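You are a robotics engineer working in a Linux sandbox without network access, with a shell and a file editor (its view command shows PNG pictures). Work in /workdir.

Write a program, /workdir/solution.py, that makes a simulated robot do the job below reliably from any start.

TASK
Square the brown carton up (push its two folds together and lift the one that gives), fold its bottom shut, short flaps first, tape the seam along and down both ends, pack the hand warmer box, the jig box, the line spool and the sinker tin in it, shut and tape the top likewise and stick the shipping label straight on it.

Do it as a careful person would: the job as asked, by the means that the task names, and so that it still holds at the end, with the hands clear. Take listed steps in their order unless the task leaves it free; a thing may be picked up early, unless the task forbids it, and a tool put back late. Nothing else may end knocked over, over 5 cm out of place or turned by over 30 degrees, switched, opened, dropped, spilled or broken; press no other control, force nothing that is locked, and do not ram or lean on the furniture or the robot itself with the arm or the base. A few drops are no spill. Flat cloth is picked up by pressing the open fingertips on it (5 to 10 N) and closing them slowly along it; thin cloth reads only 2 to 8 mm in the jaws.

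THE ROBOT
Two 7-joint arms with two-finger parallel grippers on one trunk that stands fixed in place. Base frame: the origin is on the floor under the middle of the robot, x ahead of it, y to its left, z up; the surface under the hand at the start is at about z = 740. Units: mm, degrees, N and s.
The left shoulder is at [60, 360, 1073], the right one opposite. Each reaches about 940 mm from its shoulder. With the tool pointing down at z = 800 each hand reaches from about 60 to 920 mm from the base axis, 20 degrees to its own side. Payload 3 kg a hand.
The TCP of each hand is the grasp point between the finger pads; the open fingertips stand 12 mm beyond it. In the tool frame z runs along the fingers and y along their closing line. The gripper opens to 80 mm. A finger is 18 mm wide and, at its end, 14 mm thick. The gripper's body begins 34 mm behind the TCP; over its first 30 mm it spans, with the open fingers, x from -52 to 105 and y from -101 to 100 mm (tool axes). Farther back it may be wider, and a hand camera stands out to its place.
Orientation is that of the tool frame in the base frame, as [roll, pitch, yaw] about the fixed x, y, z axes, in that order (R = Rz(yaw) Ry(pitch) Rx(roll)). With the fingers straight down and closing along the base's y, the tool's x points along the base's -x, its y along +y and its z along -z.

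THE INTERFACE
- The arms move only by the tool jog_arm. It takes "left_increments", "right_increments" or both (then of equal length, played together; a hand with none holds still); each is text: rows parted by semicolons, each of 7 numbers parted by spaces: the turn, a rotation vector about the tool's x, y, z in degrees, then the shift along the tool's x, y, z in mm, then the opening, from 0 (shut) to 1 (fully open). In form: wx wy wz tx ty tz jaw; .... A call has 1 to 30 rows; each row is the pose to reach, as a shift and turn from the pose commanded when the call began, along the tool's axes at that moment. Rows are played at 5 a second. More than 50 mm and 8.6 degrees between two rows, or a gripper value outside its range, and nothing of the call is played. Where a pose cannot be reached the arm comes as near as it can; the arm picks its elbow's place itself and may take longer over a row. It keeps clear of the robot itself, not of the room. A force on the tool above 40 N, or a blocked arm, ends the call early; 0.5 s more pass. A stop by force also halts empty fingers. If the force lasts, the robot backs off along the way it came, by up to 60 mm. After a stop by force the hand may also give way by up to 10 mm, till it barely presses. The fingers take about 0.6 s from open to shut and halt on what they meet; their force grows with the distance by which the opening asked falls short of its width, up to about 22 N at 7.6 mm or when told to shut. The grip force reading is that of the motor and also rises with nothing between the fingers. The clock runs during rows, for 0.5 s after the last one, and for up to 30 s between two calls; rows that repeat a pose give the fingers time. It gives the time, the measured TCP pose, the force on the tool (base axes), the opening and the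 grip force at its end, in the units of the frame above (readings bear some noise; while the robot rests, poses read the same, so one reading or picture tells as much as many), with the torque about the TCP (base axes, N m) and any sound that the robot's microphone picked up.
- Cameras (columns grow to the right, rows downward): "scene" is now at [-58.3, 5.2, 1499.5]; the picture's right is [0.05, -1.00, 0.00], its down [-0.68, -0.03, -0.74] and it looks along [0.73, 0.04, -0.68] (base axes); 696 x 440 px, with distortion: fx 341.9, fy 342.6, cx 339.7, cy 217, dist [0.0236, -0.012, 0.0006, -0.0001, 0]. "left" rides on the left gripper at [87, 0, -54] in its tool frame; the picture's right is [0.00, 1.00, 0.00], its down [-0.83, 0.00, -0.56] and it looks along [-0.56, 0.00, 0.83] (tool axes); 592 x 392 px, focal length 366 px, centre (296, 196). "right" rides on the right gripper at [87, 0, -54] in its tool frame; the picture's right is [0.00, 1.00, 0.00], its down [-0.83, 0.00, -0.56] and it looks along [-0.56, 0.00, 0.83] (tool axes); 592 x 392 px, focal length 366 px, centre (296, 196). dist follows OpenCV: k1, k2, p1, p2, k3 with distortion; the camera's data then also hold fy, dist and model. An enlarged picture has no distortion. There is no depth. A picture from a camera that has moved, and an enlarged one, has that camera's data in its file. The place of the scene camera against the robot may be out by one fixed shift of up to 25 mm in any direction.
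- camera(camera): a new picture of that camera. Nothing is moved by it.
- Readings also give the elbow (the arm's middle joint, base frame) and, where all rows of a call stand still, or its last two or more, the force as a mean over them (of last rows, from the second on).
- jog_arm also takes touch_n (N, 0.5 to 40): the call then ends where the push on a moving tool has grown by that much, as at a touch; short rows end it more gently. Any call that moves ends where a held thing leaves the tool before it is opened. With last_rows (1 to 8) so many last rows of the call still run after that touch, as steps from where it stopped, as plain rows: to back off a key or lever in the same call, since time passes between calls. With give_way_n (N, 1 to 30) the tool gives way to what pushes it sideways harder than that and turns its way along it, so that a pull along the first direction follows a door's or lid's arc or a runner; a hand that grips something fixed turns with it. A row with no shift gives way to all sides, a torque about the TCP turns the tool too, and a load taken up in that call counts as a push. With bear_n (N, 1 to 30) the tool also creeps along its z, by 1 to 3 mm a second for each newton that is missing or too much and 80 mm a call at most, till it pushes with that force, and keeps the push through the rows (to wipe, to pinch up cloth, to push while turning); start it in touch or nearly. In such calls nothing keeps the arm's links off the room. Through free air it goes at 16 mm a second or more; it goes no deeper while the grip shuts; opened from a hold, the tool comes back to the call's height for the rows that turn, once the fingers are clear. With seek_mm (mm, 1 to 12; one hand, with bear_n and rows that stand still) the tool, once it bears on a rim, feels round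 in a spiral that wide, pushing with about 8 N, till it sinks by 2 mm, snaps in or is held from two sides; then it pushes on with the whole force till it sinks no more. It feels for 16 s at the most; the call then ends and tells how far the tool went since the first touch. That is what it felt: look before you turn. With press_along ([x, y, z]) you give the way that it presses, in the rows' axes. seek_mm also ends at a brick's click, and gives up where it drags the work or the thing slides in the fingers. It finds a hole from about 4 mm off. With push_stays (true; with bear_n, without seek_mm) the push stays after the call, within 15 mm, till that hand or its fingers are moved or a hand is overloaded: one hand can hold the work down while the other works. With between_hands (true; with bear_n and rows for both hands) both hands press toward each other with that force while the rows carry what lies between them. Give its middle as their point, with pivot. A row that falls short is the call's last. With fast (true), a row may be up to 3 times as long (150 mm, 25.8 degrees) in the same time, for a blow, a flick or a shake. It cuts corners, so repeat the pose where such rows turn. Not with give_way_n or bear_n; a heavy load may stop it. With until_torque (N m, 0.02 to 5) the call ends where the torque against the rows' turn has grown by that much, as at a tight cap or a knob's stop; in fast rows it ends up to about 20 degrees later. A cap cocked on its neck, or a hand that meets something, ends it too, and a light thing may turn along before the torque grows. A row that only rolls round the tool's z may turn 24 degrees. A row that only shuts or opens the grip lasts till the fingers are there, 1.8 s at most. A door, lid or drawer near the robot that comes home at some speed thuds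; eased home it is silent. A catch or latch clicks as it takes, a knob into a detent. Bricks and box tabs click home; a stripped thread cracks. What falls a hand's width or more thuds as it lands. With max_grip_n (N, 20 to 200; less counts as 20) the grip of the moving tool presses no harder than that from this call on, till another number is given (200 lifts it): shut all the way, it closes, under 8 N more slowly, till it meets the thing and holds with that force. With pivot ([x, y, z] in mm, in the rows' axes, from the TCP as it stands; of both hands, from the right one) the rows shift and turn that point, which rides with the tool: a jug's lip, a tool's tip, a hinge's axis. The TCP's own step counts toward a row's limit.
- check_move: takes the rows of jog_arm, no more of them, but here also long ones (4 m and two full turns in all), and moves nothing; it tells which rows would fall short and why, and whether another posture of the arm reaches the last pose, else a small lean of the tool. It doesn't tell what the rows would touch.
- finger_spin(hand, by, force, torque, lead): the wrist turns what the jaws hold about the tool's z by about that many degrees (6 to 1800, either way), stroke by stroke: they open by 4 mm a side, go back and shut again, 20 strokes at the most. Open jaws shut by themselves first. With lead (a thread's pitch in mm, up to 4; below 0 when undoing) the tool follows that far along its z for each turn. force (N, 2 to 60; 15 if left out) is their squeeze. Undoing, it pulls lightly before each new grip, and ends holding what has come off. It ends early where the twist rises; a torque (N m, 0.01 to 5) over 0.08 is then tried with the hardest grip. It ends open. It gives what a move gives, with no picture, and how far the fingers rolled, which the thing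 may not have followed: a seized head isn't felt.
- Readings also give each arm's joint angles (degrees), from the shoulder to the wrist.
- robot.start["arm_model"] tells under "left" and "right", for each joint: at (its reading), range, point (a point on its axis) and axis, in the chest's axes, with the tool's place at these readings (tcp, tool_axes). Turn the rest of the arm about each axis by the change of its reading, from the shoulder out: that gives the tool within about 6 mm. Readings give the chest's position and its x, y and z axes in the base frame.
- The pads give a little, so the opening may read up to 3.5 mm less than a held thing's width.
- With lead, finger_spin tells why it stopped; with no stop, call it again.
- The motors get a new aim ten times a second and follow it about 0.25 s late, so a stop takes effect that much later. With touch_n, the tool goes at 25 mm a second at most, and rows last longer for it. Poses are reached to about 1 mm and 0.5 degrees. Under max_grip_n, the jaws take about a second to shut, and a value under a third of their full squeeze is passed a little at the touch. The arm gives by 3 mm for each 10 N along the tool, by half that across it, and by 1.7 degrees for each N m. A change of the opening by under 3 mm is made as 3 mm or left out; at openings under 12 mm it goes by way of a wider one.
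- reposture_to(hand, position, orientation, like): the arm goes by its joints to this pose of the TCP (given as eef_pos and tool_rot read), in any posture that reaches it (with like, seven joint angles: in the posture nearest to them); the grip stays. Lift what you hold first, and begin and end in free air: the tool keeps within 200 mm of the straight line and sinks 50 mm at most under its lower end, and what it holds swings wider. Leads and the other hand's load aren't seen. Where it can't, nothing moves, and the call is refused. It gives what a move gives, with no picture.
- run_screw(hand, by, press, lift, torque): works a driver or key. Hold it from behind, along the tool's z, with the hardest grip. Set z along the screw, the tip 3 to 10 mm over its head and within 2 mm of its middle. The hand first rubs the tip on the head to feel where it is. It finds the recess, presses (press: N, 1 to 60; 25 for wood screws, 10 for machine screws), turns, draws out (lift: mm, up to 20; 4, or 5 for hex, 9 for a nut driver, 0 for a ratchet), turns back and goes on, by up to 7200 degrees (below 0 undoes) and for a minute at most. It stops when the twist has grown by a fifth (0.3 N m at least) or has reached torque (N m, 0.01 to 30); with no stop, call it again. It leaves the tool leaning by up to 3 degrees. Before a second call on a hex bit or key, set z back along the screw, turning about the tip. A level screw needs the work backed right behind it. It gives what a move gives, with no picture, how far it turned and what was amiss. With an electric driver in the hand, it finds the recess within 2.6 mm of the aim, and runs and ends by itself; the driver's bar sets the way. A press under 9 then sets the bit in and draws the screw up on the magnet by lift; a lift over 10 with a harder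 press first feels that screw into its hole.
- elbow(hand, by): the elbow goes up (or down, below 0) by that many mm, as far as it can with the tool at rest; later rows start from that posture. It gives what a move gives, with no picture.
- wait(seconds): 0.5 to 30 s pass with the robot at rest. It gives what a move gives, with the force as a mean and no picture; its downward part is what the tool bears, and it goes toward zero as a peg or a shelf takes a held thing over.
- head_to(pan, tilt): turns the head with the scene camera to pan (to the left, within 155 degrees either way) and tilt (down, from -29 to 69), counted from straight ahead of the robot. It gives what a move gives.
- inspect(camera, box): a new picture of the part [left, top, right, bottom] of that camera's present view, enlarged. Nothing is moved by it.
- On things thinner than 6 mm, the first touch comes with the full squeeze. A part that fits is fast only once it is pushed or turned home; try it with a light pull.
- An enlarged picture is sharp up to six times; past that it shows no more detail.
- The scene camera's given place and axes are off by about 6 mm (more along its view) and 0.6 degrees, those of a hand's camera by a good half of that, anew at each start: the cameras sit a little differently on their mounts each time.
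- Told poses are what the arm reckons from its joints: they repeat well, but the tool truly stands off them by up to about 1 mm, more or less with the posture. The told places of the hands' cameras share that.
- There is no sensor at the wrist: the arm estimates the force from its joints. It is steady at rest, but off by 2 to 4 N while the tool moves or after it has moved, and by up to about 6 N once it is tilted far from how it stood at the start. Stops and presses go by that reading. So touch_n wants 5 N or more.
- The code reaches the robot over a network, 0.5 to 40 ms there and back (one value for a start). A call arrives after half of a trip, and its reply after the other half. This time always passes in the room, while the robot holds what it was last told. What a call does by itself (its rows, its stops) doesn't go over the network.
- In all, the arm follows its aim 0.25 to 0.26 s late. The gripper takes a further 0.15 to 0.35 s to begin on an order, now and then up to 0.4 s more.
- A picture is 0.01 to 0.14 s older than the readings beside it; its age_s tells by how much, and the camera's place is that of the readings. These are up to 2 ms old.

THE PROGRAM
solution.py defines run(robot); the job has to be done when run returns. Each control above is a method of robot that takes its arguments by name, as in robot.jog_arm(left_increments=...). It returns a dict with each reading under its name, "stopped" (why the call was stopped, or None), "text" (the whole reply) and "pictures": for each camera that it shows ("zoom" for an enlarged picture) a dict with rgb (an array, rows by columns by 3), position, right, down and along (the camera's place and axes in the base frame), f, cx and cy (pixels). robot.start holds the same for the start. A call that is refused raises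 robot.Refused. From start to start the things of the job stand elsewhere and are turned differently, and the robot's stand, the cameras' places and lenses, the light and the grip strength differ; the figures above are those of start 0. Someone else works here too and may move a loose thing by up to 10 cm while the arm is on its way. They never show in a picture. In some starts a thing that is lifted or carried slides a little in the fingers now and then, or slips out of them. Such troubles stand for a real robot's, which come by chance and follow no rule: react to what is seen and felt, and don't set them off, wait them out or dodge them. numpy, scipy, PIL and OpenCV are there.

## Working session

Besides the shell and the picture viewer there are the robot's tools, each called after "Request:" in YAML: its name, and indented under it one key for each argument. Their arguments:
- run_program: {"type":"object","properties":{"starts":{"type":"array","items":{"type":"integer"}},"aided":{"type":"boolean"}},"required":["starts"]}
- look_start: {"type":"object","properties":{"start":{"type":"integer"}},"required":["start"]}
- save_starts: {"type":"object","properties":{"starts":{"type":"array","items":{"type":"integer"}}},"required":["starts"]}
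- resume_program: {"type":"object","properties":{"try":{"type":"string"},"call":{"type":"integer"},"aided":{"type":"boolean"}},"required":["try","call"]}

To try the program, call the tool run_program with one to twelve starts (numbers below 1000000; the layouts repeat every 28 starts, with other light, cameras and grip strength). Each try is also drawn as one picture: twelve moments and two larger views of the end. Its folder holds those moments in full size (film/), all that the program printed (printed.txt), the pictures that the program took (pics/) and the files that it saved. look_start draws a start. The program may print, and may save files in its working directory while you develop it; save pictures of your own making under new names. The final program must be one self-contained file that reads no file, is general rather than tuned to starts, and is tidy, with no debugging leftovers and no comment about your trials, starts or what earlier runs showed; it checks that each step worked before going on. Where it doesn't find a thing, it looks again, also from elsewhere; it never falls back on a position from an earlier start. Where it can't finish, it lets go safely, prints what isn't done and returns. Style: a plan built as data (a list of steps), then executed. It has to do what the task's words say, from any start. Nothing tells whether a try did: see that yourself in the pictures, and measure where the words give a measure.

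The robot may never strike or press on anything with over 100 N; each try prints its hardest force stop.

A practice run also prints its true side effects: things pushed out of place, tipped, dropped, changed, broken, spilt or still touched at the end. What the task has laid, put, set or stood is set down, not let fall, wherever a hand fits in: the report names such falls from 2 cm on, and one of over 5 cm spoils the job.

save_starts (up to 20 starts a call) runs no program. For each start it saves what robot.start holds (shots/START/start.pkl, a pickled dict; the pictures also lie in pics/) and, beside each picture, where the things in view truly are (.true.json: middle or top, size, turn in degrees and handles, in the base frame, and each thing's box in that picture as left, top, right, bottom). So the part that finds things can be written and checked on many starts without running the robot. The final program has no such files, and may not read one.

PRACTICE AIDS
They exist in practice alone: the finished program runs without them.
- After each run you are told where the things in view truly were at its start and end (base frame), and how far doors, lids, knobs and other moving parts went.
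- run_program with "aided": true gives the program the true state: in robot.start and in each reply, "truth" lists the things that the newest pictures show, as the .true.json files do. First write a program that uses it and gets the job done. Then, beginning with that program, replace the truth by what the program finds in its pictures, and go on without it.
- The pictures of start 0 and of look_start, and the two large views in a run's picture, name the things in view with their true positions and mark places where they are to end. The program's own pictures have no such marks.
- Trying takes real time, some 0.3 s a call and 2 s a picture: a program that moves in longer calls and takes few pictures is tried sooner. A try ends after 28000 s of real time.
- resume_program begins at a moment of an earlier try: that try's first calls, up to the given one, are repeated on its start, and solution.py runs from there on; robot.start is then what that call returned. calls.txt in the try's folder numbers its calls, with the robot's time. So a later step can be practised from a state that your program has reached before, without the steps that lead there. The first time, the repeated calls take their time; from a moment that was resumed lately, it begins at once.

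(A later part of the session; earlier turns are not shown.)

```bash
cd /workdir && cat src/b_things.py
```

```text
# ---------------------------------------------------------------- the things and their sizes

HALF_LENGTH, HALF_WIDTH = 103.5, 78.5
LONG_CREASE, SHORT_CREASE, FLAP = 51.0, 47.0, 76.0
LYING, INVERTED, UPRIGHT = TABLE + 78.5, TABLE + 126.0, TABLE + 52.0
LABEL_HEIGHT, LABEL_LENGTH, LABEL_WIDTH = TABLE + 75.0, 114.0, 76.0
LABEL_FREE, LABEL_OFFSET = 98.0, 30.0


class Spot(NamedTuple):
    """Where a thing is: its middle and its turn about the vertical."""
    p: np.ndarray
    yaw: float

    @property
    def along(self):
        return heading(self.yaw)

    @property
    def across(self):
        return heading(self.yaw - 90)

    def at(self, along=0.0, across=0.0, up=0.0):
        return self.p + self.along * along + self.across * across + Z * up

    def level(self, z):
        return self._replace(p=vec(self.p[0], self.p[1], z))

    def toward(self, end, share):
        return Spot(self.p + (end.p - self.p) * share, self.yaw + (end.yaw - self.yaw) * share)


class Item(NamedTuple):
    length: float
    width: float
    height: float
    round: bool
    colour: str
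    row: int


# The items are packed in two rows, each of a box and a round thing.
ITEMS = {"hand warmer box": Item(80, 52, 34, False, "orange", 0),
         "jig box": Item(85, 50, 26, False, "green", 1),
         "line spool": Item(54, 54, 24, True, "yellow", 0),
         "sinker tin": Item(49, 49, 28, True, "red", 1)}
GRIP_DEPTH = 12.0

# The tape gun's frame: x from the handle to the roller, z along the roller's axis.
ROLLER, ROLLER_RADIUS, GUN_WIDTH = vec(141.5, -50.5, 0), 12.0, 22.0
GUN_GRASPS = [Pose(vec(-48, -18, 8), frame(vec(sind(lean), 0, -cosd(lean)), y=Y * side))
              for lean in (32, 5, -22) for side in (-1, 1)]
GUN_GRASP = GUN_GRASPS[0]
GUN_BALLS = np.vstack([rod((-140, -18, 0), (-20, -18, 0), 19), rod((100, -28, 0), ROLLER, 22),
                       [(37 + 28 * cosd(a), 7.5 + 28 * sind(a), 0, 30) for a in range(0, 360, 45)]])


def gun_boxes(gun):
    parts = [(-87, -18, 0, 134, 24, 46), (120, -35, 0, 68, 56, 58)]
    parts += [(37, 7.5, turn, 102, 44, 58) for turn in (0, 45, 90, 135)]
    return [standing_box(gun.at(x, -y), gun.yaw + turn, *size) for x, y, turn, *size in parts]


def feeder_boxes(feeder):
    return [standing_box(feeder.p, feeder.yaw, 118, 120, 75)]


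def label_boxes(label):
    return [standing_box(label.p, label.yaw, LABEL_LENGTH, LABEL_WIDTH, 76)]


def item_boxes(item, spot):
    if item.round:
        return [standing_box(spot.p, yaw, item.length * 0.92, item.width * 0.4, item.height)
                for yaw in (0, 45, 90, 135)]
    return [standing_box(spot.p, spot.yaw, item.length, item.width, item.height)]


def flat_box(flat):
    return standing_box(flat.at(-75), flat.yaw, 354, 254, 12)


def lying_box(carton):
    return standing_box(carton.p, carton.yaw, 207, 254, 157)


def carton_box(carton, flaps=FLAP, spread=0.0):
    height = carton.p[2] + LONG_CREASE + flaps - TABLE
    return standing_box(carton.p, carton.yaw, 207 + 2 * spread, 157 + 2 * spread, height)


# ---------------------------------------------------------------- scripts of poses

def together(pairs, **options):
    left, right = zip(*pairs)
    return dict(left=list(left), right=list(right), **options)


def fold_block(flat, offset, lean, back=0.0, up=0.0):
    """The left fingertips on the table against the flat carton's left fold."""
    R = frame(-Z * cosd(lean) - flat.along * sind(lean), x=flat.along)
    tip = flat.at(102 + back, offset, 4 + up + 18 * (sind(lean) - sind(12)))
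    return Pose(tip - R @ vec(-9, 0, 12), R, 0.75)


def fold_lift(flat, offset, angle, back=0.0, up=0.0):
    """The right hand's outer pad on the right fold, as that swings up about its crease."""
    R = frame(-Z * cosd(10) + flat.along * sind(10), y=flat.along)
    lower = np.interp(angle, [15, 30, 55, 75, 90], [0, 4, 7, 12, 14])
    tip = flat.at(-100 - 150 * cosd(angle) - back, offset, 9.2 + 150 * sind(angle) - lower + up)
    return Pose(tip - R @ vec(0, -40, 12), R, 1.0)


def approach_folds(flat, offset, first):
    def both(up):
        return fold_block(flat, offset, 12, 8, up), fold_lift(flat, offset, first, 10, up)
    return [together([both(110)]), together([both(15)]), together([both(0)], step=6),
            dict(left=[fold_block(flat, offset, 12)], step=4)]


def raise_fold(flat, pushed, offset, first):
    """Swings the walls past square and holds them, so that they stay square when let go."""
    def both(angle):
        lean = np.interp(angle, [30, 70], [12, 25])
        return (fold_block(flat, offset, lean, max(0, angle - 78) * 1.3, max(0, angle - 95) * 3),
                lift(angle))

    def lift(angle, **options):
        return fold_lift(pushed, offset, angle, **options)
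    return [together([both(a) for a in np.linspace(first, first + 12, 9)]),
            together([both(a) for a in np.linspace(first + 12, 105, 17)[1:]]),
            dict(left=[fold_block(flat, offset, 25, 130, 200)]),
            dict(right=[lift(a) for a in np.linspace(105, 138, 6)]), dict(wait=25),
            dict(right=[lift(a) for a in np.linspace(138, 80, 10)] + [lift(80, back=10, up=70)])]


def squaring_script(flat, offset, first):
    flat = flat.level(TABLE)
    return approach_folds(flat, offset, first) + raise_fold(flat, flat, offset, first)


def squaring_room(flat, offset, first):
    """Balls for the room that the hands and the carton take while it is squared up."""
    wall = [rod(*(flat.at(100 + reach, across, reach) for across in (-120, 120)), 10) for reach in range(0, 106, 15)]
    return np.vstack([sweep(squaring_script(flat, offset, first)), footprint(flat_box(flat)), *wall])


def drag_script(start, end):
    """Presses on the flat carton and draws it over the table."""
    def on(flat, up):
        return Pose(flat.level(TABLE).at(-75, 0, 20 + up), rot(Z, flat.yaw - 90) @ DOWN, 1.0)
    return [dict(right=[on(start, 100)]), dict(right=[on(start, 16)], step=25), dict(right=[on(start, -3)], step=3),
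            dict(right=[on(end, -3)], step=10), dict(right=[on(end, 20)], step=10), dict(right=[on(end, 100)])]


def flap_pinch(carton, pitch, up, jaw=0.0):
    """The right hand on the long flap that is uppermost at a pitch of 0, and the far one at 90."""
    out = -carton.across * cosd(pitch) + Z * sind(pitch)
    side = carton.across * sind(pitch) + Z * cosd(pitch)
    R = frame(-out * cosd(23) - carton.along * sind(23), x=-carton.along)
    crease = carton.p + side * 76.75 + out * LONG_CREASE + Z * up
    sag = rot(carton.along, pitch / 30)
    return Pose(crease + sag @ out * 60, sag @ R, jaw)


def set_down_script(end):
    return [dict(right=[flap_pinch(end, 90, 12)], step=10), dict(right=[flap_pinch(end, 90, -1)], step=3),
            dict(right=[flap_pinch(end, 90, -1, 0.4)] * 4), dict(right=[flap_pinch(end, 90, 70, 0.4)])]


def stand_script(start, end):
    """Pinches the upper long flap of the lying carton and stands it with that end up."""
    near = flap_pinch(start, 0, 0, 0.5)
    swing = [flap_pinch(start.toward(end, s), 90 * s, 40 + 30 * math.sin(math.pi * s)) for s in np.linspace(0, 1, 16)]
    return [dict(right=[near.moved(Z * 20 - start.across * 55)]),
            dict(right=[near.moved(-start.across * 40), near], step=15), dict(right=[near.opened(0.0)] * 4),
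            dict(right=swing[:1], step=8), dict(right=swing), *set_down_script(end)]


def carry_script(start, end):
    """Takes the open tube along by a flap; squeezed by its ends, it would go out of square."""
    return [dict(right=[flap_pinch(start, 90, 70, 0.5)]), dict(right=[flap_pinch(start, 90, 0, 0.5)], step=15),
            dict(right=[flap_pinch(start, 90, 0)] * 4), dict(right=[flap_pinch(start, 90, 15)], step=5),
            *set_down_script(end)]


def tumble_script(start, end):
    """Takes the inverted carton between the fingertips of both hands and lays it on its side."""
    def both(share, half, up=0.0):
        carton = start.toward(end, share)._replace(yaw=start.toward(end, min(1, 2 * share)).yaw)
        roll = rot(carton.along, 90 * share)
        middle = carton.p + roll @ (Z * 15 - carton.across * 35) + Z * up
        lean = roll @ (carton.across * sind(65) - Z * cosd(65))
        poses = []
        for push, tilt in ((-carton.along, 2), (carton.along, 11)):
            R = frame(push * cosd(tilt) + lean * sind(tilt), x=-lean)
            poses.append(Pose(middle - push * half - R @ vec(9, 0, 12), R, 0.4))
        return poses
    swing = [both(s, 98, 15 + 50 * math.sin(math.pi * s)) for s in np.linspace(0, 1, 16)]
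    return [together([both(0, 145, 40)]), together([both(0, 130)]), together([both(0, 110)], step=8),
            together([both(0, 98)], step=3), together([both(0, 98, 15)], step=8), together(swing),
            together([both(1, 98)], step=4), together([both(1, 115)], step=5),
            together([both(1, 145, 30), both(1, 150, 130)])]


def on_flap(crease, inward, angle, radius, R, gap):
    """Open jaws with the inner finger on the outside of a flap; angles count inward."""
    edge = inward * sind(angle) + Z * cosd(angle)
    normal = Z * sind(angle) - inward * cosd(angle)
    inner = R[:, 1] * np.sign(R[:, 1] @ inward)
    reach = np.interp(angle, [-40, -10], [16, 0])
    lowest = min((R @ vec(x, 0, 12 - reach) + inner * y) @ normal for x in (-9, 9) for y in (40, 54))
    tip = R[:, 2] * (12 - reach) + inner * (40 + 14 * np.clip(0.5 - 2.5 * (inner @ normal), 0, 1))
    radius = np.interp(angle, [-25, 0], [FLAP, radius])
    sideways = np.cross(edge, normal)
    return Pose(crease + edge * (radius - tip @ edge) + normal * (3.5 + gap - lowest)
                - sideways * (tip @ sideways), R, 1.0)


def short_flaps_script(carton, first=0.0):
    """Folds the short flaps well past flat and holds them, so that they spring back to flat."""
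    def both(angle, gap=0.0, up=0.0):
        lean = np.interp(angle, [-40, 0, 60, 100, 145], [12, 20, 25, 22, 6])
        return [on_flap(carton.at(100 * side, 0, SHORT_CREASE + up), -carton.along * side, angle,
                        np.interp(angle, [0, 90], [44, 42]),
                        frame(-carton.along * side * sind(lean) - Z * cosd(lean), y=carton.along), gap)
                for side in (1, -1)]
    return [together([both(first, 20, 70)]),
            together([both(first, 15)] + [both(a) for a in np.arange(first - 6, 151, 6)]),
            dict(wait=20),
            together([both(a) for a in np.linspace(150, 75, 8)] + [both(75, 20, 80)])]


def leaning_apart(carton, side, lean, tilt=10.0):
    """Tool axes over a long flap; the two hands lean away from each other along the seam."""
    down = -carton.across * side * sind(tilt) - Z * cosd(tilt)
    return frame(down * cosd(lean) - carton.along * side * sind(lean), x=carton.along * side)


def long_flaps_script(carton, first=0.0):
    """Folds the long flaps, the far one with the left hand."""
    def both(angle, gap=0.0, up=0.0):
        return [on_flap(carton.at(2 * side, 75 * side, LONG_CREASE + up), -carton.across * side, angle,
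                        np.interp(angle, [0, 90], [56, 50]),
                        leaning_apart(carton, side, 30, np.interp(angle, [-52, -10], [-2, 10])), gap)
                for side in (1, -1)]
    return [together([both(first, 20, 70)]),
            together([both(first, 15)] + [both(a) for a in np.linspace(first - 6, 94, 26)]),
            dict(wait=25),
            together([both(a) for a in np.linspace(94, 45, 6)] + [both(45, 20, 70)])]


def spread_script(carton, long, most):
    """Bends a pair of flaps outward from inside, so that a hand can reach down between them."""
    def both(angle, gap=0.0, up=0.0):
        poses = []
        for side in (1, -1):
            if long:
                out, R = carton.across * side, leaning_apart(carton, side, 37)
                apart = np.interp(angle, [0, 15, 30], [4, 1, -2])
                crease = carton.at(apart * side, 75 * side, LONG_CREASE + up)
            else:
                out, crease = carton.along * side, carton.at(100 * side, 0, SHORT_CREASE + up)
                R = frame(-Z * cosd(12) - out * sind(12), x=out)
            edge, normal = out * sind(angle) + Z * cosd(angle), Z * sind(angle) - out * cosd(angle)
            corner = min((R @ vec(x, y, 0) for x in (-9, 9) for y in (-14, 14)), key=lambda point: point @ normal)
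            tip = crease + edge * (52 - corner @ edge) + normal * (gap - corner @ normal)
            poses.append(Pose(tip - R[:, 2] * 12, R, 0.0))
        return poses
    return [together([both(0, 10, 70)]), together([both(0, 10)], step=20),
            together([both(a) for a in np.linspace(-5, most, 16)]), dict(wait=12),
            together([both(a) for a in np.linspace(most, 20, 6)] + [both(20, 0, 90)])]


def top_press(carton, along, across, R, jaw, up=0.0):
    """The lowest corner of the fingertips at a place on the shut carton."""
    lowest = min((R @ vec(x, y, 0))[2] for x in (-9, 9) for y in (-14, 14))
    return Pose(carton.at(along, across, 53 + up - lowest) - R[:, 2] * 12, R, jaw)


def seam_hold(carton, up):
    """Open jaws across the seam, a finger on each long flap."""
    R = frame(-Z * cosd(16) - carton.along * sind(16), x=carton.along)
    return top_press(carton, 62, 0, R, 0.6, up)


def side_hold(carton, up):
    """Shut fingers on the far long flap, beside the roller's track."""
    down = (-Z * cosd(30) - carton.along * sind(30)) * cosd(34) - carton.across * sind(34)
    return top_press(carton, 65, 57, frame(down, x=carton.across), 0.0, up)


def gun_pose(carton, grasp, along, up, lean, push=(0.0, 0.0)):
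    """The hand's pose for a place of the roller's axis over the seam, pressed on by push."""
    R = frame(np.cross(Z, carton.along), x=carton.along * sind(lean) - Z * cosd(lean))
    lever = R @ (ROLLER - grasp.p)
    force = carton.along * push[0] + Z * push[1]
    give = force * 0.22 + np.cross(np.cross(lever, force), lever) * 2.97e-5
    return Pose(carton.at(along, 0, 53 + up) - lever + give, R @ grasp.R, 0.0)


END, TAIL = HALF_LENGTH + ROLLER_RADIUS, -47.0
FIRST_LEAN, SEAM_LEAN, LAST_LEAN = -5.0, 25.0, -68.0


def tape_start_script(carton, grasp):
    def gun(*place):
        return gun_pose(carton, grasp, *place)
    return [dict(left=[seam_hold(carton, 90)], right=[gun(-END - 45, TAIL + 20, FIRST_LEAN)]),
            dict(left=[seam_hold(carton, 10)], step=15), dict(left=[seam_hold(carton, -9)], step=4),
            dict(right=[gun(-END - 18, TAIL, FIRST_LEAN)], step=20),
            dict(right=[gun(-END, TAIL, FIRST_LEAN, (6, 0))], step=4)]


def tape_run_script(carton, grasp):
    """Rolls up one end, along the seam and down the other end.

    The gun leans against the face that it rolls on, so that the wrist's give keeps the push even;
    it stays upright till it has climbed the first corner, where a leaning gun would dig in.
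    After a line with feel, the roller shows where the face with that normal truly is."""
    def gun(*place):
        return gun_pose(carton, grasp, *place)

    def corner(side, leans, pushes, lead):
        """Round the long flaps' ends, and round the end wall's rim, which lies a little lower."""
        poses = []
        for angle in (0, 10, 20, 30, 45, 59, 61, 75, 90)[::side]:
            out = vec(side * sind(angle), cosd(angle))
            edge = vec(side * 100, 0) if angle < 60 else vec(side * HALF_LENGTH, -6)
            lean, push = (np.interp(angle, (0, 45, 90), values) for values in (leans, pushes))
            poses.append(gun(*(edge + ROLLER_RADIUS * out), lean, vec(lead * cosd(angle), 0) - push * out))
        return poses

    def seam(start, end):
        return [gun(s, ROLLER_RADIUS, np.interp(s, [-80, -48], [FIRST_LEAN, SEAM_LEAN]),
                    (np.interp(s, [-96, -48], [4.5, 0]), np.interp(s, [-80, -48], [-11, -9])))
                for s in np.linspace(start, end, round((end - start) / (4 if start < -50 else 8)) + 1)[1:]]
    return [dict(right=[gun(-END, z, FIRST_LEAN, (np.interp(z, [-16, -8], [11, 6]), 0))
                        for z in (TAIL, TAIL, *np.linspace(TAIL, -10, 8))]),
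            dict(right=corner(-1, [FIRST_LEAN] * 3, (10, 8, 6), 4.5) + seam(-100, -92), climb=True),
            dict(right=seam(-92, -80), climb=True, feel=Z),
            dict(right=seam(-80, -48), feel=Z), dict(right=seam(-48, -36)),
            dict(left=[seam_hold(carton, 25)], step=10), dict(left=[side_hold(carton, 25)]),
            dict(left=[side_hold(carton, 8)], step=8), dict(left=[side_hold(carton, -10)], step=3),
            dict(right=seam(-36, 20), feel=Z), dict(right=seam(20, 92), feel=Z),
            dict(right=corner(1, (SEAM_LEAN, 3, -50), (9, 13, 18), 0) + [gun(END, -12, LAST_LEAN, (-19, 0))],
                 turn=4, feel=carton.along),
            dict(right=[gun(END, -14, LAST_LEAN, (-10, 0))], feel=carton.along),
            dict(right=[gun(END, z, LAST_LEAN, (-9, 0)) for z in np.linspace(-16, TAIL + 3, 7)])]


def cut_script(carton, grasp, further=0.0):
    """Tips the gun till its blade cuts the tape."""
    return [dict(right=[gun_pose(carton, grasp, END - further / 2, TAIL, lean + further, (-4, 0))
                        for lean in (-52, -44, -38)], turn=2)]


def tape_end_script(carton, grasp):
    return [dict(right=[gun_pose(carton, grasp, END + 35, TAIL, -45)], step=5),
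            dict(left=[side_hold(carton, 30).moved(carton.across * 10),
                       side_hold(carton, 110).moved(carton.across * 25)])]


def taping_script(carton, grasp):
    return [line for part in (tape_start_script, tape_run_script, cut_script, tape_end_script)
            for line in part(carton, grasp)]


def slid(grasp, along, up, pitch):
    """A hold on the gun after that has slid and tipped between the jaws."""
    return Pose(grasp.p + vec(along, 0, up), rot(Y, pitch) @ grasp.R)


def gun_load(grasp):
    return placed(GUN_BALLS, -grasp.R.T @ grasp.p, grasp.R.T)


def gun_grasp_pose(gun, grasp, roll):
    R = rot(Z, gun.yaw)
    return Pose(gun.p + R @ grasp.p, R @ rot(X, roll) @ grasp.R, 0.6)


def slide_script(start, end, leans, squeeze=3.0):
    """Takes the standing carton by its ends, turns it and slides it; a heavy one follows only lengthwise."""
    def both(carton, half, up=0.0):
        poses = []
        for side, lean in zip((1, -1), leans):
            R = frame(-carton.along * side * sind(lean) - Z * cosd(lean), x=-Z)
            poses.append(Pose(carton.at(half * side, 0, 20 + up) - R @ vec(-9, 0, 12), R, 0.75))
        return poses
    held = HALF_LENGTH - squeeze
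    return [together([both(start, 135, 90)]), together([both(start, 128)]), together([both(start, 112)], step=8),
            together([both(start, held)], step=3),
            together([both(start._replace(yaw=end.yaw), held), both(end, held)], step=8, turn=3),
            together([both(end, 120)], step=6), together([both(end, 130, 20), both(end, 135, 100)])]


def topple_script(hand, top, way, thickness):
    """Pushes a thing that stands on its edge, just below its top, till it tips onto its flat side."""
    R = frame(-Z, y=way * np.sign(way[1] or 1))
    start = Pose(top - way * (thickness / 2 + 25), R, 0.0)
    end = start.moved(way * (thickness + 28))
    return [{hand: [start.raised(90)]}, {hand: [start], "step": 15}, {hand: [end], "step": 4}, {hand: [end.raised(90)]}]


def draw_script(hand, top, shift, yaw, lean):
    """Presses on a thing's top with the shut fingers and draws it over the table."""
    R = rot(Z, yaw) @ rot(Y, lean) @ DOWN
    start = Pose(top - R @ vec(-9 * np.sign(R[2, 0]), 0, 12), R, 0.0)
    end = start.moved(shift)
    return [{hand: [start.backed(120).raised(30)]}, {hand: [start.backed(60).raised(8), start.raised(8)], "touch": 12},
            {hand: [start.raised(-2.5)], "step": 3}, {hand: [end.raised(-2.5)], "step": 6},
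            {hand: [end.raised(12)], "step": 6}, {hand: [end.backed(120).raised(30)]}]


def item_grasp(item, spot, turn, roll):
    """The hand over an item, closing across it, with the fingertips a little below its top."""
    R = rot(Z, spot.yaw + turn) @ rot(X, roll) @ DOWN
    return Pose(spot.at(up=item.height / 2 - GRIP_DEPTH) - R[:, 2] * 12, R, min(1.0, (item.width + 24) / 80))


def item_load(item):
    reach, z = (item.length - item.width) / 2, item.height / 2 - GRIP_DEPTH + 12
    return rod((-reach, 0, z), (reach, 0, z), item.width / 2 + 6)


def packing_pose(carton, item):
    """The hand, turned along the carton's diagonal and leaning, as it lets go of an item."""
    along, left, yaw, pitch, roll, fall = (7, 39, -62, 21, 17, 22) if item.round else (49, -15, 115, 24, -19, 25)
    place = carton._replace(yaw=carton.yaw + 180 * item.row)
    R = rot(Z, place.yaw + yaw) @ rot(X, roll) @ rot(Y, pitch) @ DOWN
    middle = place.at(along, -left, item.height / 2 + fall - 45)
    return Pose(middle - R[:, 2] * (item.height / 2 - GRIP_DEPTH + 12), R, 0.0)


def packing_script(carton, item):
    pose = packing_pose(carton, item)
    return [dict(left=[pose.raised(150)]), dict(left=[pose.raised(40)], step=20), dict(left=[pose], step=3, touch=7)]


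def label_pose(tip, ahead, tilt, side, jaw):
    """The hand with one finger over and one under the label's end; side tells where its camera is."""
    R = frame(ahead * cosd(tilt) - Z * sind(tilt), x=np.cross(Z, ahead) * side)
    return Pose(tip - R[:, 2] * 12, R, jaw)


def peel_script(label, hand, side):
    """Pinches the end of the label that stands out of the feeder and peels it off upward."""
    near = label_pose(label.at(15 - LABEL_LENGTH / 2, 0, 4), label.along, 44, side, 0.35)
    pinch = zip((5, 10, 14, 18, 22, 25, 26, 26), (0.35, 0.3, 0.2, 0.1, 0, 0, 0, 0))
    shut = near.opened(0.0)
    return [{hand: [near.backed(60).raised(50)]}, {hand: [near.backed(20), near], "touch": 12},
            {hand: [near.raised(up).opened(jaw) for up, jaw in pinch]},
            {hand: [shut.moved(label.along * 10 + Z * 60)], "step": 5},
            {hand: [shut.moved(label.along * -20 + Z * 200)], "step": 10}]


def held_label(along, aside, turn, droop=0.0):
    """The label's middle and axes in the hand's frame; its z goes toward the free end."""
    R = rot(X, droop) @ rot(Y, turn)
    return Pose(vec(aside, 0, 12) + R[:, 2] * (LABEL_FREE - LABEL_LENGTH / 2 + along), R)


def label_laid(carton, side, hold, slope):
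    """The hand with the label's free end on the carton and the label at a slope."""
    end = carton.at(-LABEL_LENGTH / 2, LABEL_OFFSET, 53)
    tip = end + (carton.along * cosd(slope) + Z * sind(slope)) * LABEL_FREE
    p, R, _ = label_pose(tip, -carton.along, 38, side, 0.0)
    held = held_label(*hold)
    return Pose(p + R @ (held_label(0, 0, 0).p - held.R.T @ held.p), R @ held.R.T, 0.0)


def dab(carton, along, up, jaw):
    R = frame(carton.along * sind(20) - Z * cosd(20), x=-carton.along)
    return top_press(carton, along, LABEL_OFFSET, R, jaw, up)


def facing(carton, hand):
    """The carton, with its long axis toward the side of a hand."""
    return carton._replace(yaw=carton.yaw + 180 * (hand == "right"))


def lay_script(carton, hand, side, hold=(0, 0, 0)):
    """Sets the label's free end down, lowers the rest, and holds it there while the fingers let go."""
    carton, helper = facing(carton, hand), other(hand)
    high, low = (label_laid(carton, side, hold, slope) for slope in (47, 20))
    return [{hand: [high.raised(60)], helper: [dab(carton, -110, 110, 0.45)]},
            {hand: [high.raised(6)], "step": 10}, {hand: [high.raised(-2)], "step": 2},
            {hand: [label_laid(carton, side, hold, slope) for slope in np.linspace(44, 20, 9)]},
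            {helper: [dab(carton, -42, 25, 0.45)], "step": 25}, {helper: [dab(carton, -42, -3, 0.45)], "step": 4},
            {hand: [low.opened(0.3)] * 4}, {hand: [low.opened(0.3).moved(carton.along * 40)], "step": 4},
            {hand: [low.opened(0.3).moved(carton.along * 140 + Z * 120)]}]


def dab_script(carton, hand):
    """The other hand presses the label on, place by place; wiping would drag the carton along."""
    carton = facing(carton, hand)
    ways = [[dab(carton, -42, 14, 0.45)]]
    for jaw, places in ((0.45, (-25, -8, 9, 26, 42, 52)), (0.0, (52, 35, 18, 0, -18, -35, -52)), (0.45, (-52,))):
        ways.append([dab(carton, places[0], 14, jaw)] * 4)
        ways.append([dab(carton, along, up, jaw) for along in places for up in (14, 4, -3, -3, -3, 14)])
    return [{other(hand): way} for way in ways + [[dab(carton, -60, 120, 0.45)]]]
```

```bash
cd /workdir && cat src/c_seeing.py
```

```text
# ---------------------------------------------------------------- seeing

# Ranges of hue, saturation and value, once the picture is tinted so that the table has its colour.
TABLE_COLOUR = vec(98, 135, 124)
COLOURS = {
    "table": ((149, 178), (0.18, 0.42), (0.14, 0.85)),
    "card": ((25, 41), (0.30, 0.64), (0.14, 1.0)),
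    "amber": ((27, 40), (0.64, 1.0), (0.2, 1.0)),
    "orange": ((13, 31), (0.6, 1.0), (0.25, 9.0)),
    "red": ((-20, 12), (0.33, 1.0), (0.2, 9.0)),
    "yellow": ((42, 64), (0.45, 1.0), (0.25, 9.0)),
    "green": ((95, 143), (0.2, 1.0), (0.12, 9.0)),
    "blue": ((200, 235), (0.38, 1.0), (0.15, 1.0)),
    "white": ((-60, 300), (0.0, 0.24), (0.68, 9.0)),
    "dark": ((-60, 300), (0.0, 0.17), (0.0, 0.33))}


class View:
    """A picture sorted into colours, with the place of its camera."""

    def __init__(self, camera, picture, tint):
        self.camera, self.f = camera, picture["f"]
        self.centre = vec(picture["cx"], picture["cy"])
        self.told = Pose(vec(*picture["position"]),
                         np.column_stack([picture[axis] for axis in ("right", "down", "along")]))
        self.correct(np.zeros(6))
        rgb = cv2.GaussianBlur(np.float32(picture["rgb"]) / 255, (0, 0), 0.8)
        self.size = vec(rgb.shape[1], rgb.shape[0])
        hue, saturation, value = cv2.split(cv2.cvtColor(rgb, cv2.COLOR_RGB2HSV))
        teal = (hue > 135) & (hue < 200) & (saturation > 0.17) & (saturation < 0.45) & (value > 0.25)
        if tint is None or teal.mean() > 0.2:
            tint = TABLE_COLOUR / 255 / np.median(rgb[teal], 0) if teal.any() else np.ones(3)
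        self.tint = tint
        self.hsv = cv2.cvtColor(rgb * np.float32(tint), cv2.COLOR_RGB2HSV)
        self.hsv[..., 0] = (self.hsv[..., 0] + 60) % 360 - 60

    def correct(self, error):
        """Takes the camera to be shifted and turned so from where it is told to be."""
        self.p = self.told.p + self.told.R @ error[:3]
        self.R = self.told.R @ Rotation.from_rotvec(error[3:], degrees=True).as_matrix()

    def hide(self, centres, radii):
        """Blanks out what balls cover."""
        depths = self.depth(centres)
        for pixel, depth, radius in zip(self.project(centres), depths, radii):
            if depth > radius + 15:
                cv2.circle(self.hsv, tuple(np.int32(pixel).tolist()), int(self.f * (radius + 2) / depth),
                           (0, -1, -1), -1)

    def mask(self, *colours):
        return np.any([cv2.inRange(self.hsv, *np.float32(COLOURS[colour]).T.copy()) > 0
                       for colour in colours], 0)

    def depth(self, points):
        return (points - self.p) @ self.R[:, 2]

    def project(self, points):
        local = (points - self.p) @ self.R
        return self.centre + self.f * local[..., :2] / np.maximum(local[..., 2:], 5)

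    def shows(self, point, border=0):
        pixel = self.project(point)
        return self.depth(point) > 30 and (pixel > border).all() and (pixel < self.size - border).all()

    def saturation(self, points):
        columns, rows = np.clip(self.project(np.array(points)), 0, self.size - 1).astype(int).T
        return np.median(self.hsv[rows, columns, 1])

    def on_level(self, pixels, z):
        """Where the rays of pixels meet a level plane."""
        rays = ((pixels - self.centre) / self.f) @ self.R[:, :2].T + self.R[:, 2]
        return self.p + rays * (z - self.p[2]) / np.minimum(rays[..., 2:], -1e-3)

    def blobs(self, colours, z, least):
        """Middles, on a level, of the patches of these colours, the largest first."""
        count, _, stats, middles = cv2.connectedComponentsWithStats(np.uint8(self.mask(*colours)))
        points = self.on_level(middles[1:] + 0.5, z)
        areas = stats[1:, cv2.CC_STAT_AREA] * (self.depth(points) / self.f) ** 2
        return [points[k] for k in np.argsort(-areas) if areas[k] > least]


class Looks(NamedTuple):
    """The colours of a thing, and those that can only be beside it."""
    own: tuple
    beside: tuple = ("table",)


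class Canvas:
    """The part of a view round some points, on which outlines are drawn and scored."""

    def __init__(self, view, looks, points, border, grain):
        self.view = view
        pixel = max(view.depth(points.mean(0)), 30) / view.f
        pixels = view.project(points)
        self.low = np.clip(pixels.min(0) - border / pixel, 0, view.size - 2).astype(int)
        high = np.clip(pixels.max(0) + border / pixel, self.low + 2, view.size).astype(int)
        size = np.maximum(np.round((high - self.low) * min(1, pixel / grain)), 2).astype(int)
        self.scale = size / (high - self.low)
        self.area = pixel ** 2 / self.scale.prod()
        self.own, self.beside = (
            cv2.resize(np.float32(view.mask(*colours)[self.low[1]:high[1], self.low[0]:high[0]]),
                       tuple(size.tolist()), interpolation=cv2.INTER_AREA) for colours in looks)
        self.weights = cv2.GaussianBlur(self.own - self.beside, (0, 0), 1.0).ravel() * self.area / 255

    def draw(self, solids):
        pixels = (self.view.project(np.concatenate(solids)) - self.low) * self.scale - 0.5
        pixels = np.int32(np.clip(pixels, -2000, 2000) * 16)
        cover, first = np.zeros(self.own.shape, np.uint8), 0
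        for solid in solids:
            cv2.fillConvexPoly(cover, cv2.convexHull(pixels[first:first + len(solid)]), 255, cv2.LINE_AA, 4)
            first += len(solid)
        return cover

    def tally(self, solids):
        """Areas: in all, of the own colours and of the wrong ones within the outline."""
        inside = cv2.erode(self.draw(solids), np.ones((3, 3), np.uint8)) > 200
        return vec(inside.sum(), self.own[inside].sum(), self.beside[inside].sum()) * self.area


class Fit(NamedTuple):
    """Values of a model; the shares of its outline that show its own colours and wrong ones."""
    values: np.ndarray
    score: float
    seen: float
    wrong: float


def fit(views, looks, model, starts, steps, grain, stiffness=0.0):
    """The values for which the outline of model(values), a list of convex solids, fits the views best.

    The search goes from coarse to fine; stiffness draws each value toward that of the first start."""
    steps, prior = vec(*steps), vec(*starts[0])
    starts = [vec(*start) for start in starts]
    for coarseness, keep in ((3.0, 4), (1.0, 1)):
        points = np.concatenate([solid for start in starts for solid in model(start)])
        canvases = [Canvas(view, looks, points, 30 * coarseness, grain * coarseness) for view in views]

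        def loss(values):
            solids = model(values)
            return (np.sum(stiffness * ((values - prior) / steps) ** 2)
                    - sum(canvas.weights @ canvas.draw(solids).ravel() for canvas in canvases))

        def descend(start, reach):
            simplex = np.vstack([np.zeros(len(steps)), np.eye(len(steps))]) * reach
            found = minimize(lambda shift: loss(start + shift * steps), simplex[0], method="Nelder-Mead",
                             options=dict(initial_simplex=simplex, xatol=0.02 * coarseness, fatol=math.inf))
            return start + found.x * steps

        starts = [descend(descend(start, coarseness), -coarseness / 2)
                  for start in sorted(starts, key=loss)[:keep]]
        starts = [min(starts, key=loss)]
    area, own, wrong = sum(canvas.tally(model(starts[0])) for canvas in canvases)
    return Fit(starts[0], -loss(starts[0]), own / max(area, 1), wrong / max(area, 1))


def block(low, high):
    return np.array(list(itertools.product(*zip(low, high))), float)


def drum(x, y, radius, low, high):
    ring = [(x + radius * cosd(angle), y + radius * sind(angle)) for angle in range(0, 360, 15)]
    return np.array([(*point, z) for point in ring for z in (low, high)])


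def set_at(solids, p, R):
    return [p + solid @ R.T for solid in solids]


def yawed(angle):
    return np.array([[cosd(angle), -sind(angle), 0], [sind(angle), cosd(angle), 0], [0, 0, 1]])


def item_solids(item):
    half = vec(item.length, item.width, item.height) / 2
    return [drum(0, 0, half[0], -half[2], half[2]) if item.round else block(-half, half)]


def slab(ends, reach, normal):
    """A piece of card: its inner face goes by reach from the edge between ends."""
    face = np.vstack([ends, ends + reach])
    return np.vstack([face, face + normal * 3.5])


def carton_solids(upper, lower, corner=90.0):
    """Walls and flaps of the standing carton; flap angles go far, left, near, right, inward from upright."""
    slant = vec(150 * cosd(corner), -150 * sind(corner), 0)
    edges = [X * along + slant * side / 2 for along, side in ((100, 1), (-100, 1), (-100, -1), (100, -1))]
    solids = []
    for k, (start, end) in enumerate([(0, 1), (3, 0), (2, 3), (1, 2)]):
        ends = np.array([edges[start], edges[end]])
        out = heading(bearing(ends[1] - ends[0]) + 90)
        crease = (SHORT_CREASE if k % 2 else LONG_CREASE) * Z
        solids.append(slab(ends - LONG_CREASE * Z, 2 * LONG_CREASE * Z, out))
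        for sign, angle in ((1, upper[k]), (-1, lower[k])):
            solids.append(slab(ends + crease * sign, (Z * sign * cosd(angle) - out * sind(angle)) * FLAP,
                               Z * sign * sind(angle) + out * cosd(angle)))
    return solids


def carton_model(z, values):
    """The carton at x, y, yaw, with the angle of its corners and of its four upper flaps."""
    x, y, yaw, corner, *upper = values
    solids = carton_solids(upper, [90 * (z == UPRIGHT)] * 4, corner)
    if z != LYING:
        return set_at(solids, vec(x, y, z), yawed(yaw))
    middle = vec(x, y, TABLE + 3.5 + 75 * sind(corner)) - heading(yaw) * 75 * cosd(corner)
    return set_at(solids, middle, yawed(yaw) @ vec((1, 0, 0), (0, 0, -1), (0, 1, 0)))


class Kind(NamedTuple):
    """A rigid thing as the cameras see it: its middle's height, where its colour is thickest, how it rests."""
    solids: list
    looks: Looks
    z: float
    turns: range = range(1)
    patch: np.ndarray = np.zeros(3)
    rest: np.ndarray = np.eye(3)

    def tipped(self, rest, height):
        return Kind(set_at(self.solids, 0, rest), self.looks, TABLE + height, range(0, 360, 30), rest @ self.patch, rest)


GUN, FEEDER, LABEL, LEAFLET = "tape gun", "label feeder", "shipping label", "leaflet"
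CARD = Looks(("card",))
KINDS = {
    GUN: Kind([block((-153, -28.5, -16), (-24, -8, 11)), drum(36, 8.7, 36, 22, 23)],
              Looks(("blue",), ("table", "amber")), TABLE + 29, range(0, 360, 20), vec(36, 8.7, 23)),
    FEEDER: Kind([block((-53, -55, -37.5), (53, 55, 36.5))], Looks(("dark",)), TABLE + 37.5, range(0, 90, 20)),
    LABEL: Kind([block((-LABEL_LENGTH / 2, -LABEL_WIDTH / 2, 0), (LABEL_LENGTH / 2, LABEL_WIDTH / 2, 0))],
                Looks(("white",), ("table", "dark")), LABEL_HEIGHT, range(0, 360, 90)),
    **{name: Kind(item_solids(item), Looks((item.colour,)), TABLE + item.height / 2,
                  range(1) if item.round else range(0, 180, 30)) for name, item in ITEMS.items()}}


def rests(name):
    """The ways in which a thing can come to rest after a fall, the usual one first."""
    kind = KINDS[name]
    if name == GUN:
        roll = drum(37, 7.5, 55, -24, 24)
        kind = kind._replace(solids=[kind.solids[0], roll[roll[:, 1] > 10]], looks=Looks(("blue", "amber", "orange")))
        return [kind] + [kind.tipped(rot(X, roll) @ rot(Z, nod), height)
                         for roll, nod, height in ((90, 6.6, 46), (-90, 21, 63), (180, 0, 29))]
    if name not in ITEMS:
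        return [kind]
    item = ITEMS[name]
    return [kind, kind.tipped(rot(X, 90), item.width / 2), kind.tipped(rot(Y, 90), item.length / 2)][:3 - item.round]


def fit_rigid(views, kind, spots):
    def model(values):
        return set_at(kind.solids, vec(values[0], values[1], kind.z), yawed(values[2]))
    return fit(views, kind.looks, model, [(*spot.p[:2], spot.yaw) for spot in spots], (5, 5, 4), 1.0, (0, 0, 0.2))


def fit_kind(views, kind, spots, least=0.08):
    """The place of a rigid thing, searched from the given ones; None if too little of it shows there."""
    found = spots and views and fit_rigid(views, kind, spots)
    if not found or found.wrong > 0.07 or found.seen < least:
        return None
    return Spot(vec(*found.values[:2], kind.z), found.values[2])


def table_outline(view):
    """The table's top, a little short of its edges."""
    contours, _ = cv2.findContours(np.uint8(view.mask("table")), cv2.RETR_EXTERNAL, cv2.CHAIN_APPROX_SIMPLE)
    pixels = cv2.convexHull(max(contours, key=cv2.contourArea))[:, 0] + 0.5
    points = view.on_level(pixels, TABLE)
    return np.float32(points[:, :2] + (14, 0))


def leaflet_box(view):
    """The leaflet's board: it leans back from the longest edge where white stands on the table."""
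    rows, columns = np.nonzero(view.mask("white")[:-4] & view.mask("table")[4:])
    points = view.on_level(np.column_stack([columns, rows + 2.0]), TABLE)
    best = (0, 0, None)
    for yaw in range(-40, 41):
        ahead = points @ heading(yaw)
        for offset in np.unique(np.round(ahead / 8)) * 8:
            near = np.abs(ahead - offset) < 8
            best = max(best, (near.sum(), yaw, near), key=lambda line: line[0])
    count, yaw, near = best
    if count < 150:
        return []
    low, high = np.percentile(points[near] @ rot(Z, yaw), (4, 96), axis=0)
    R = rot(Z, yaw) @ rot(Y, 17)
    return [Box(rot(Z, yaw) @ (low + high) / 2 + R @ vec(20, 0, 200), R, vec(25, (high - low)[1] / 2 + 25, 200))]


def camera_errors(sightings):
    """Errors of the cameras' places and the things' places that best explain (view, name, point) sightings."""
    cameras = sorted({view.camera for view, _, _ in sightings})
    names = sorted({name for _, name, _ in sightings})
    pixels = [view.project(point) for view, _, point in sightings]
    places = np.array([np.median([point for _, seen, point in sightings if seen == name], 0) for name in names])
    spread = np.concatenate([[15] * 3 + [0.5] * 3 if camera == "scene" else [3] * 3 + [0.3] * 3
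                             for camera in cameras])

    def misses(values):
        errors, shifts = values[:len(spread)].reshape(-1, 6), values[len(spread):].reshape(-1, 2)
        found = [values[:len(spread)] / spread]
        for (view, name, _), pixel in zip(sightings, pixels):
            view.correct(errors[cameras.index(view.camera)])
            k = names.index(name)
            found.append((view.on_level(pixel, places[k, 2]) - places[k])[:2] - shifts[k])
        return np.concatenate(found)

    values = np.zeros(len(spread) + 2 * len(names))
    for loss in ("linear", "soft_l1", "cauchy"):
        values = least_squares(misses, values, loss=loss, f_scale=1.5).x
    misses(values)
    return dict(zip(cameras, values[:len(spread)].reshape(-1, 6)))


class Eyes:
    """Takes pictures and turns them into views."""

    def __init__(self, mover):
        self.mover, self.robot = mover, mover.robot
        self.errors = {camera: np.zeros(6) for camera in ("scene", *HANDS)}
        self.frames = {camera: View(camera, self.robot.start["pictures"][camera], None) for camera in self.errors}

    def view(self, camera, picture):
        view = View(camera, picture, self.frames[camera].tint)
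        view.correct(self.errors[camera])
        for hand in HANDS:
            centres, radii = ARMS[hand].balls(self.mover.joints(hand), hand_balls(self.mover.gap(hand) / 80))
            view.hide(centres[0], radii)
        return view

    def whole(self, camera):
        self.frames[camera] = self.view(camera, self.robot.camera(camera=camera)["pictures"][camera])
        return self.frames[camera]

    def turn_head(self, pan, tilt):
        self.mover.note(self.robot.head_to(pan=pan, tilt=tilt))
        self.whole("scene")

    def frame_now(self, camera):
        """The camera's whole view as it stands now, without a new picture."""
        view = copy.copy(self.frames[camera])
        if camera in HANDS:
            hand = self.mover.measured(camera)
            view.p, view.R = hand.p + hand.R @ CAMERA.p, hand.R @ CAMERA.R
        return view

    def zoom(self, camera, point, radius):
        """An enlarged view of a ball round a point."""
        view = self.frame_now(camera)
        half = np.clip(radius * view.f / max(view.depth(point), 30), 40, None) * vec(1.3, 1)
        half = np.minimum(half, view.size / 2)
        middle = np.clip(view.project(point), half, view.size - half)
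        box = [int(value) for value in (*(middle - half), *(middle + half))]
        return self.view(camera, self.robot.inspect(camera=camera, box=box)["pictures"]["zoom"])

    def look(self, point, radius, cameras=("scene", *HANDS)):
        """Views of a place from those cameras that face it."""
        return [self.zoom(camera, point, radius) for camera in cameras
                if self.frame_now(camera).shows(point, 10)]
```

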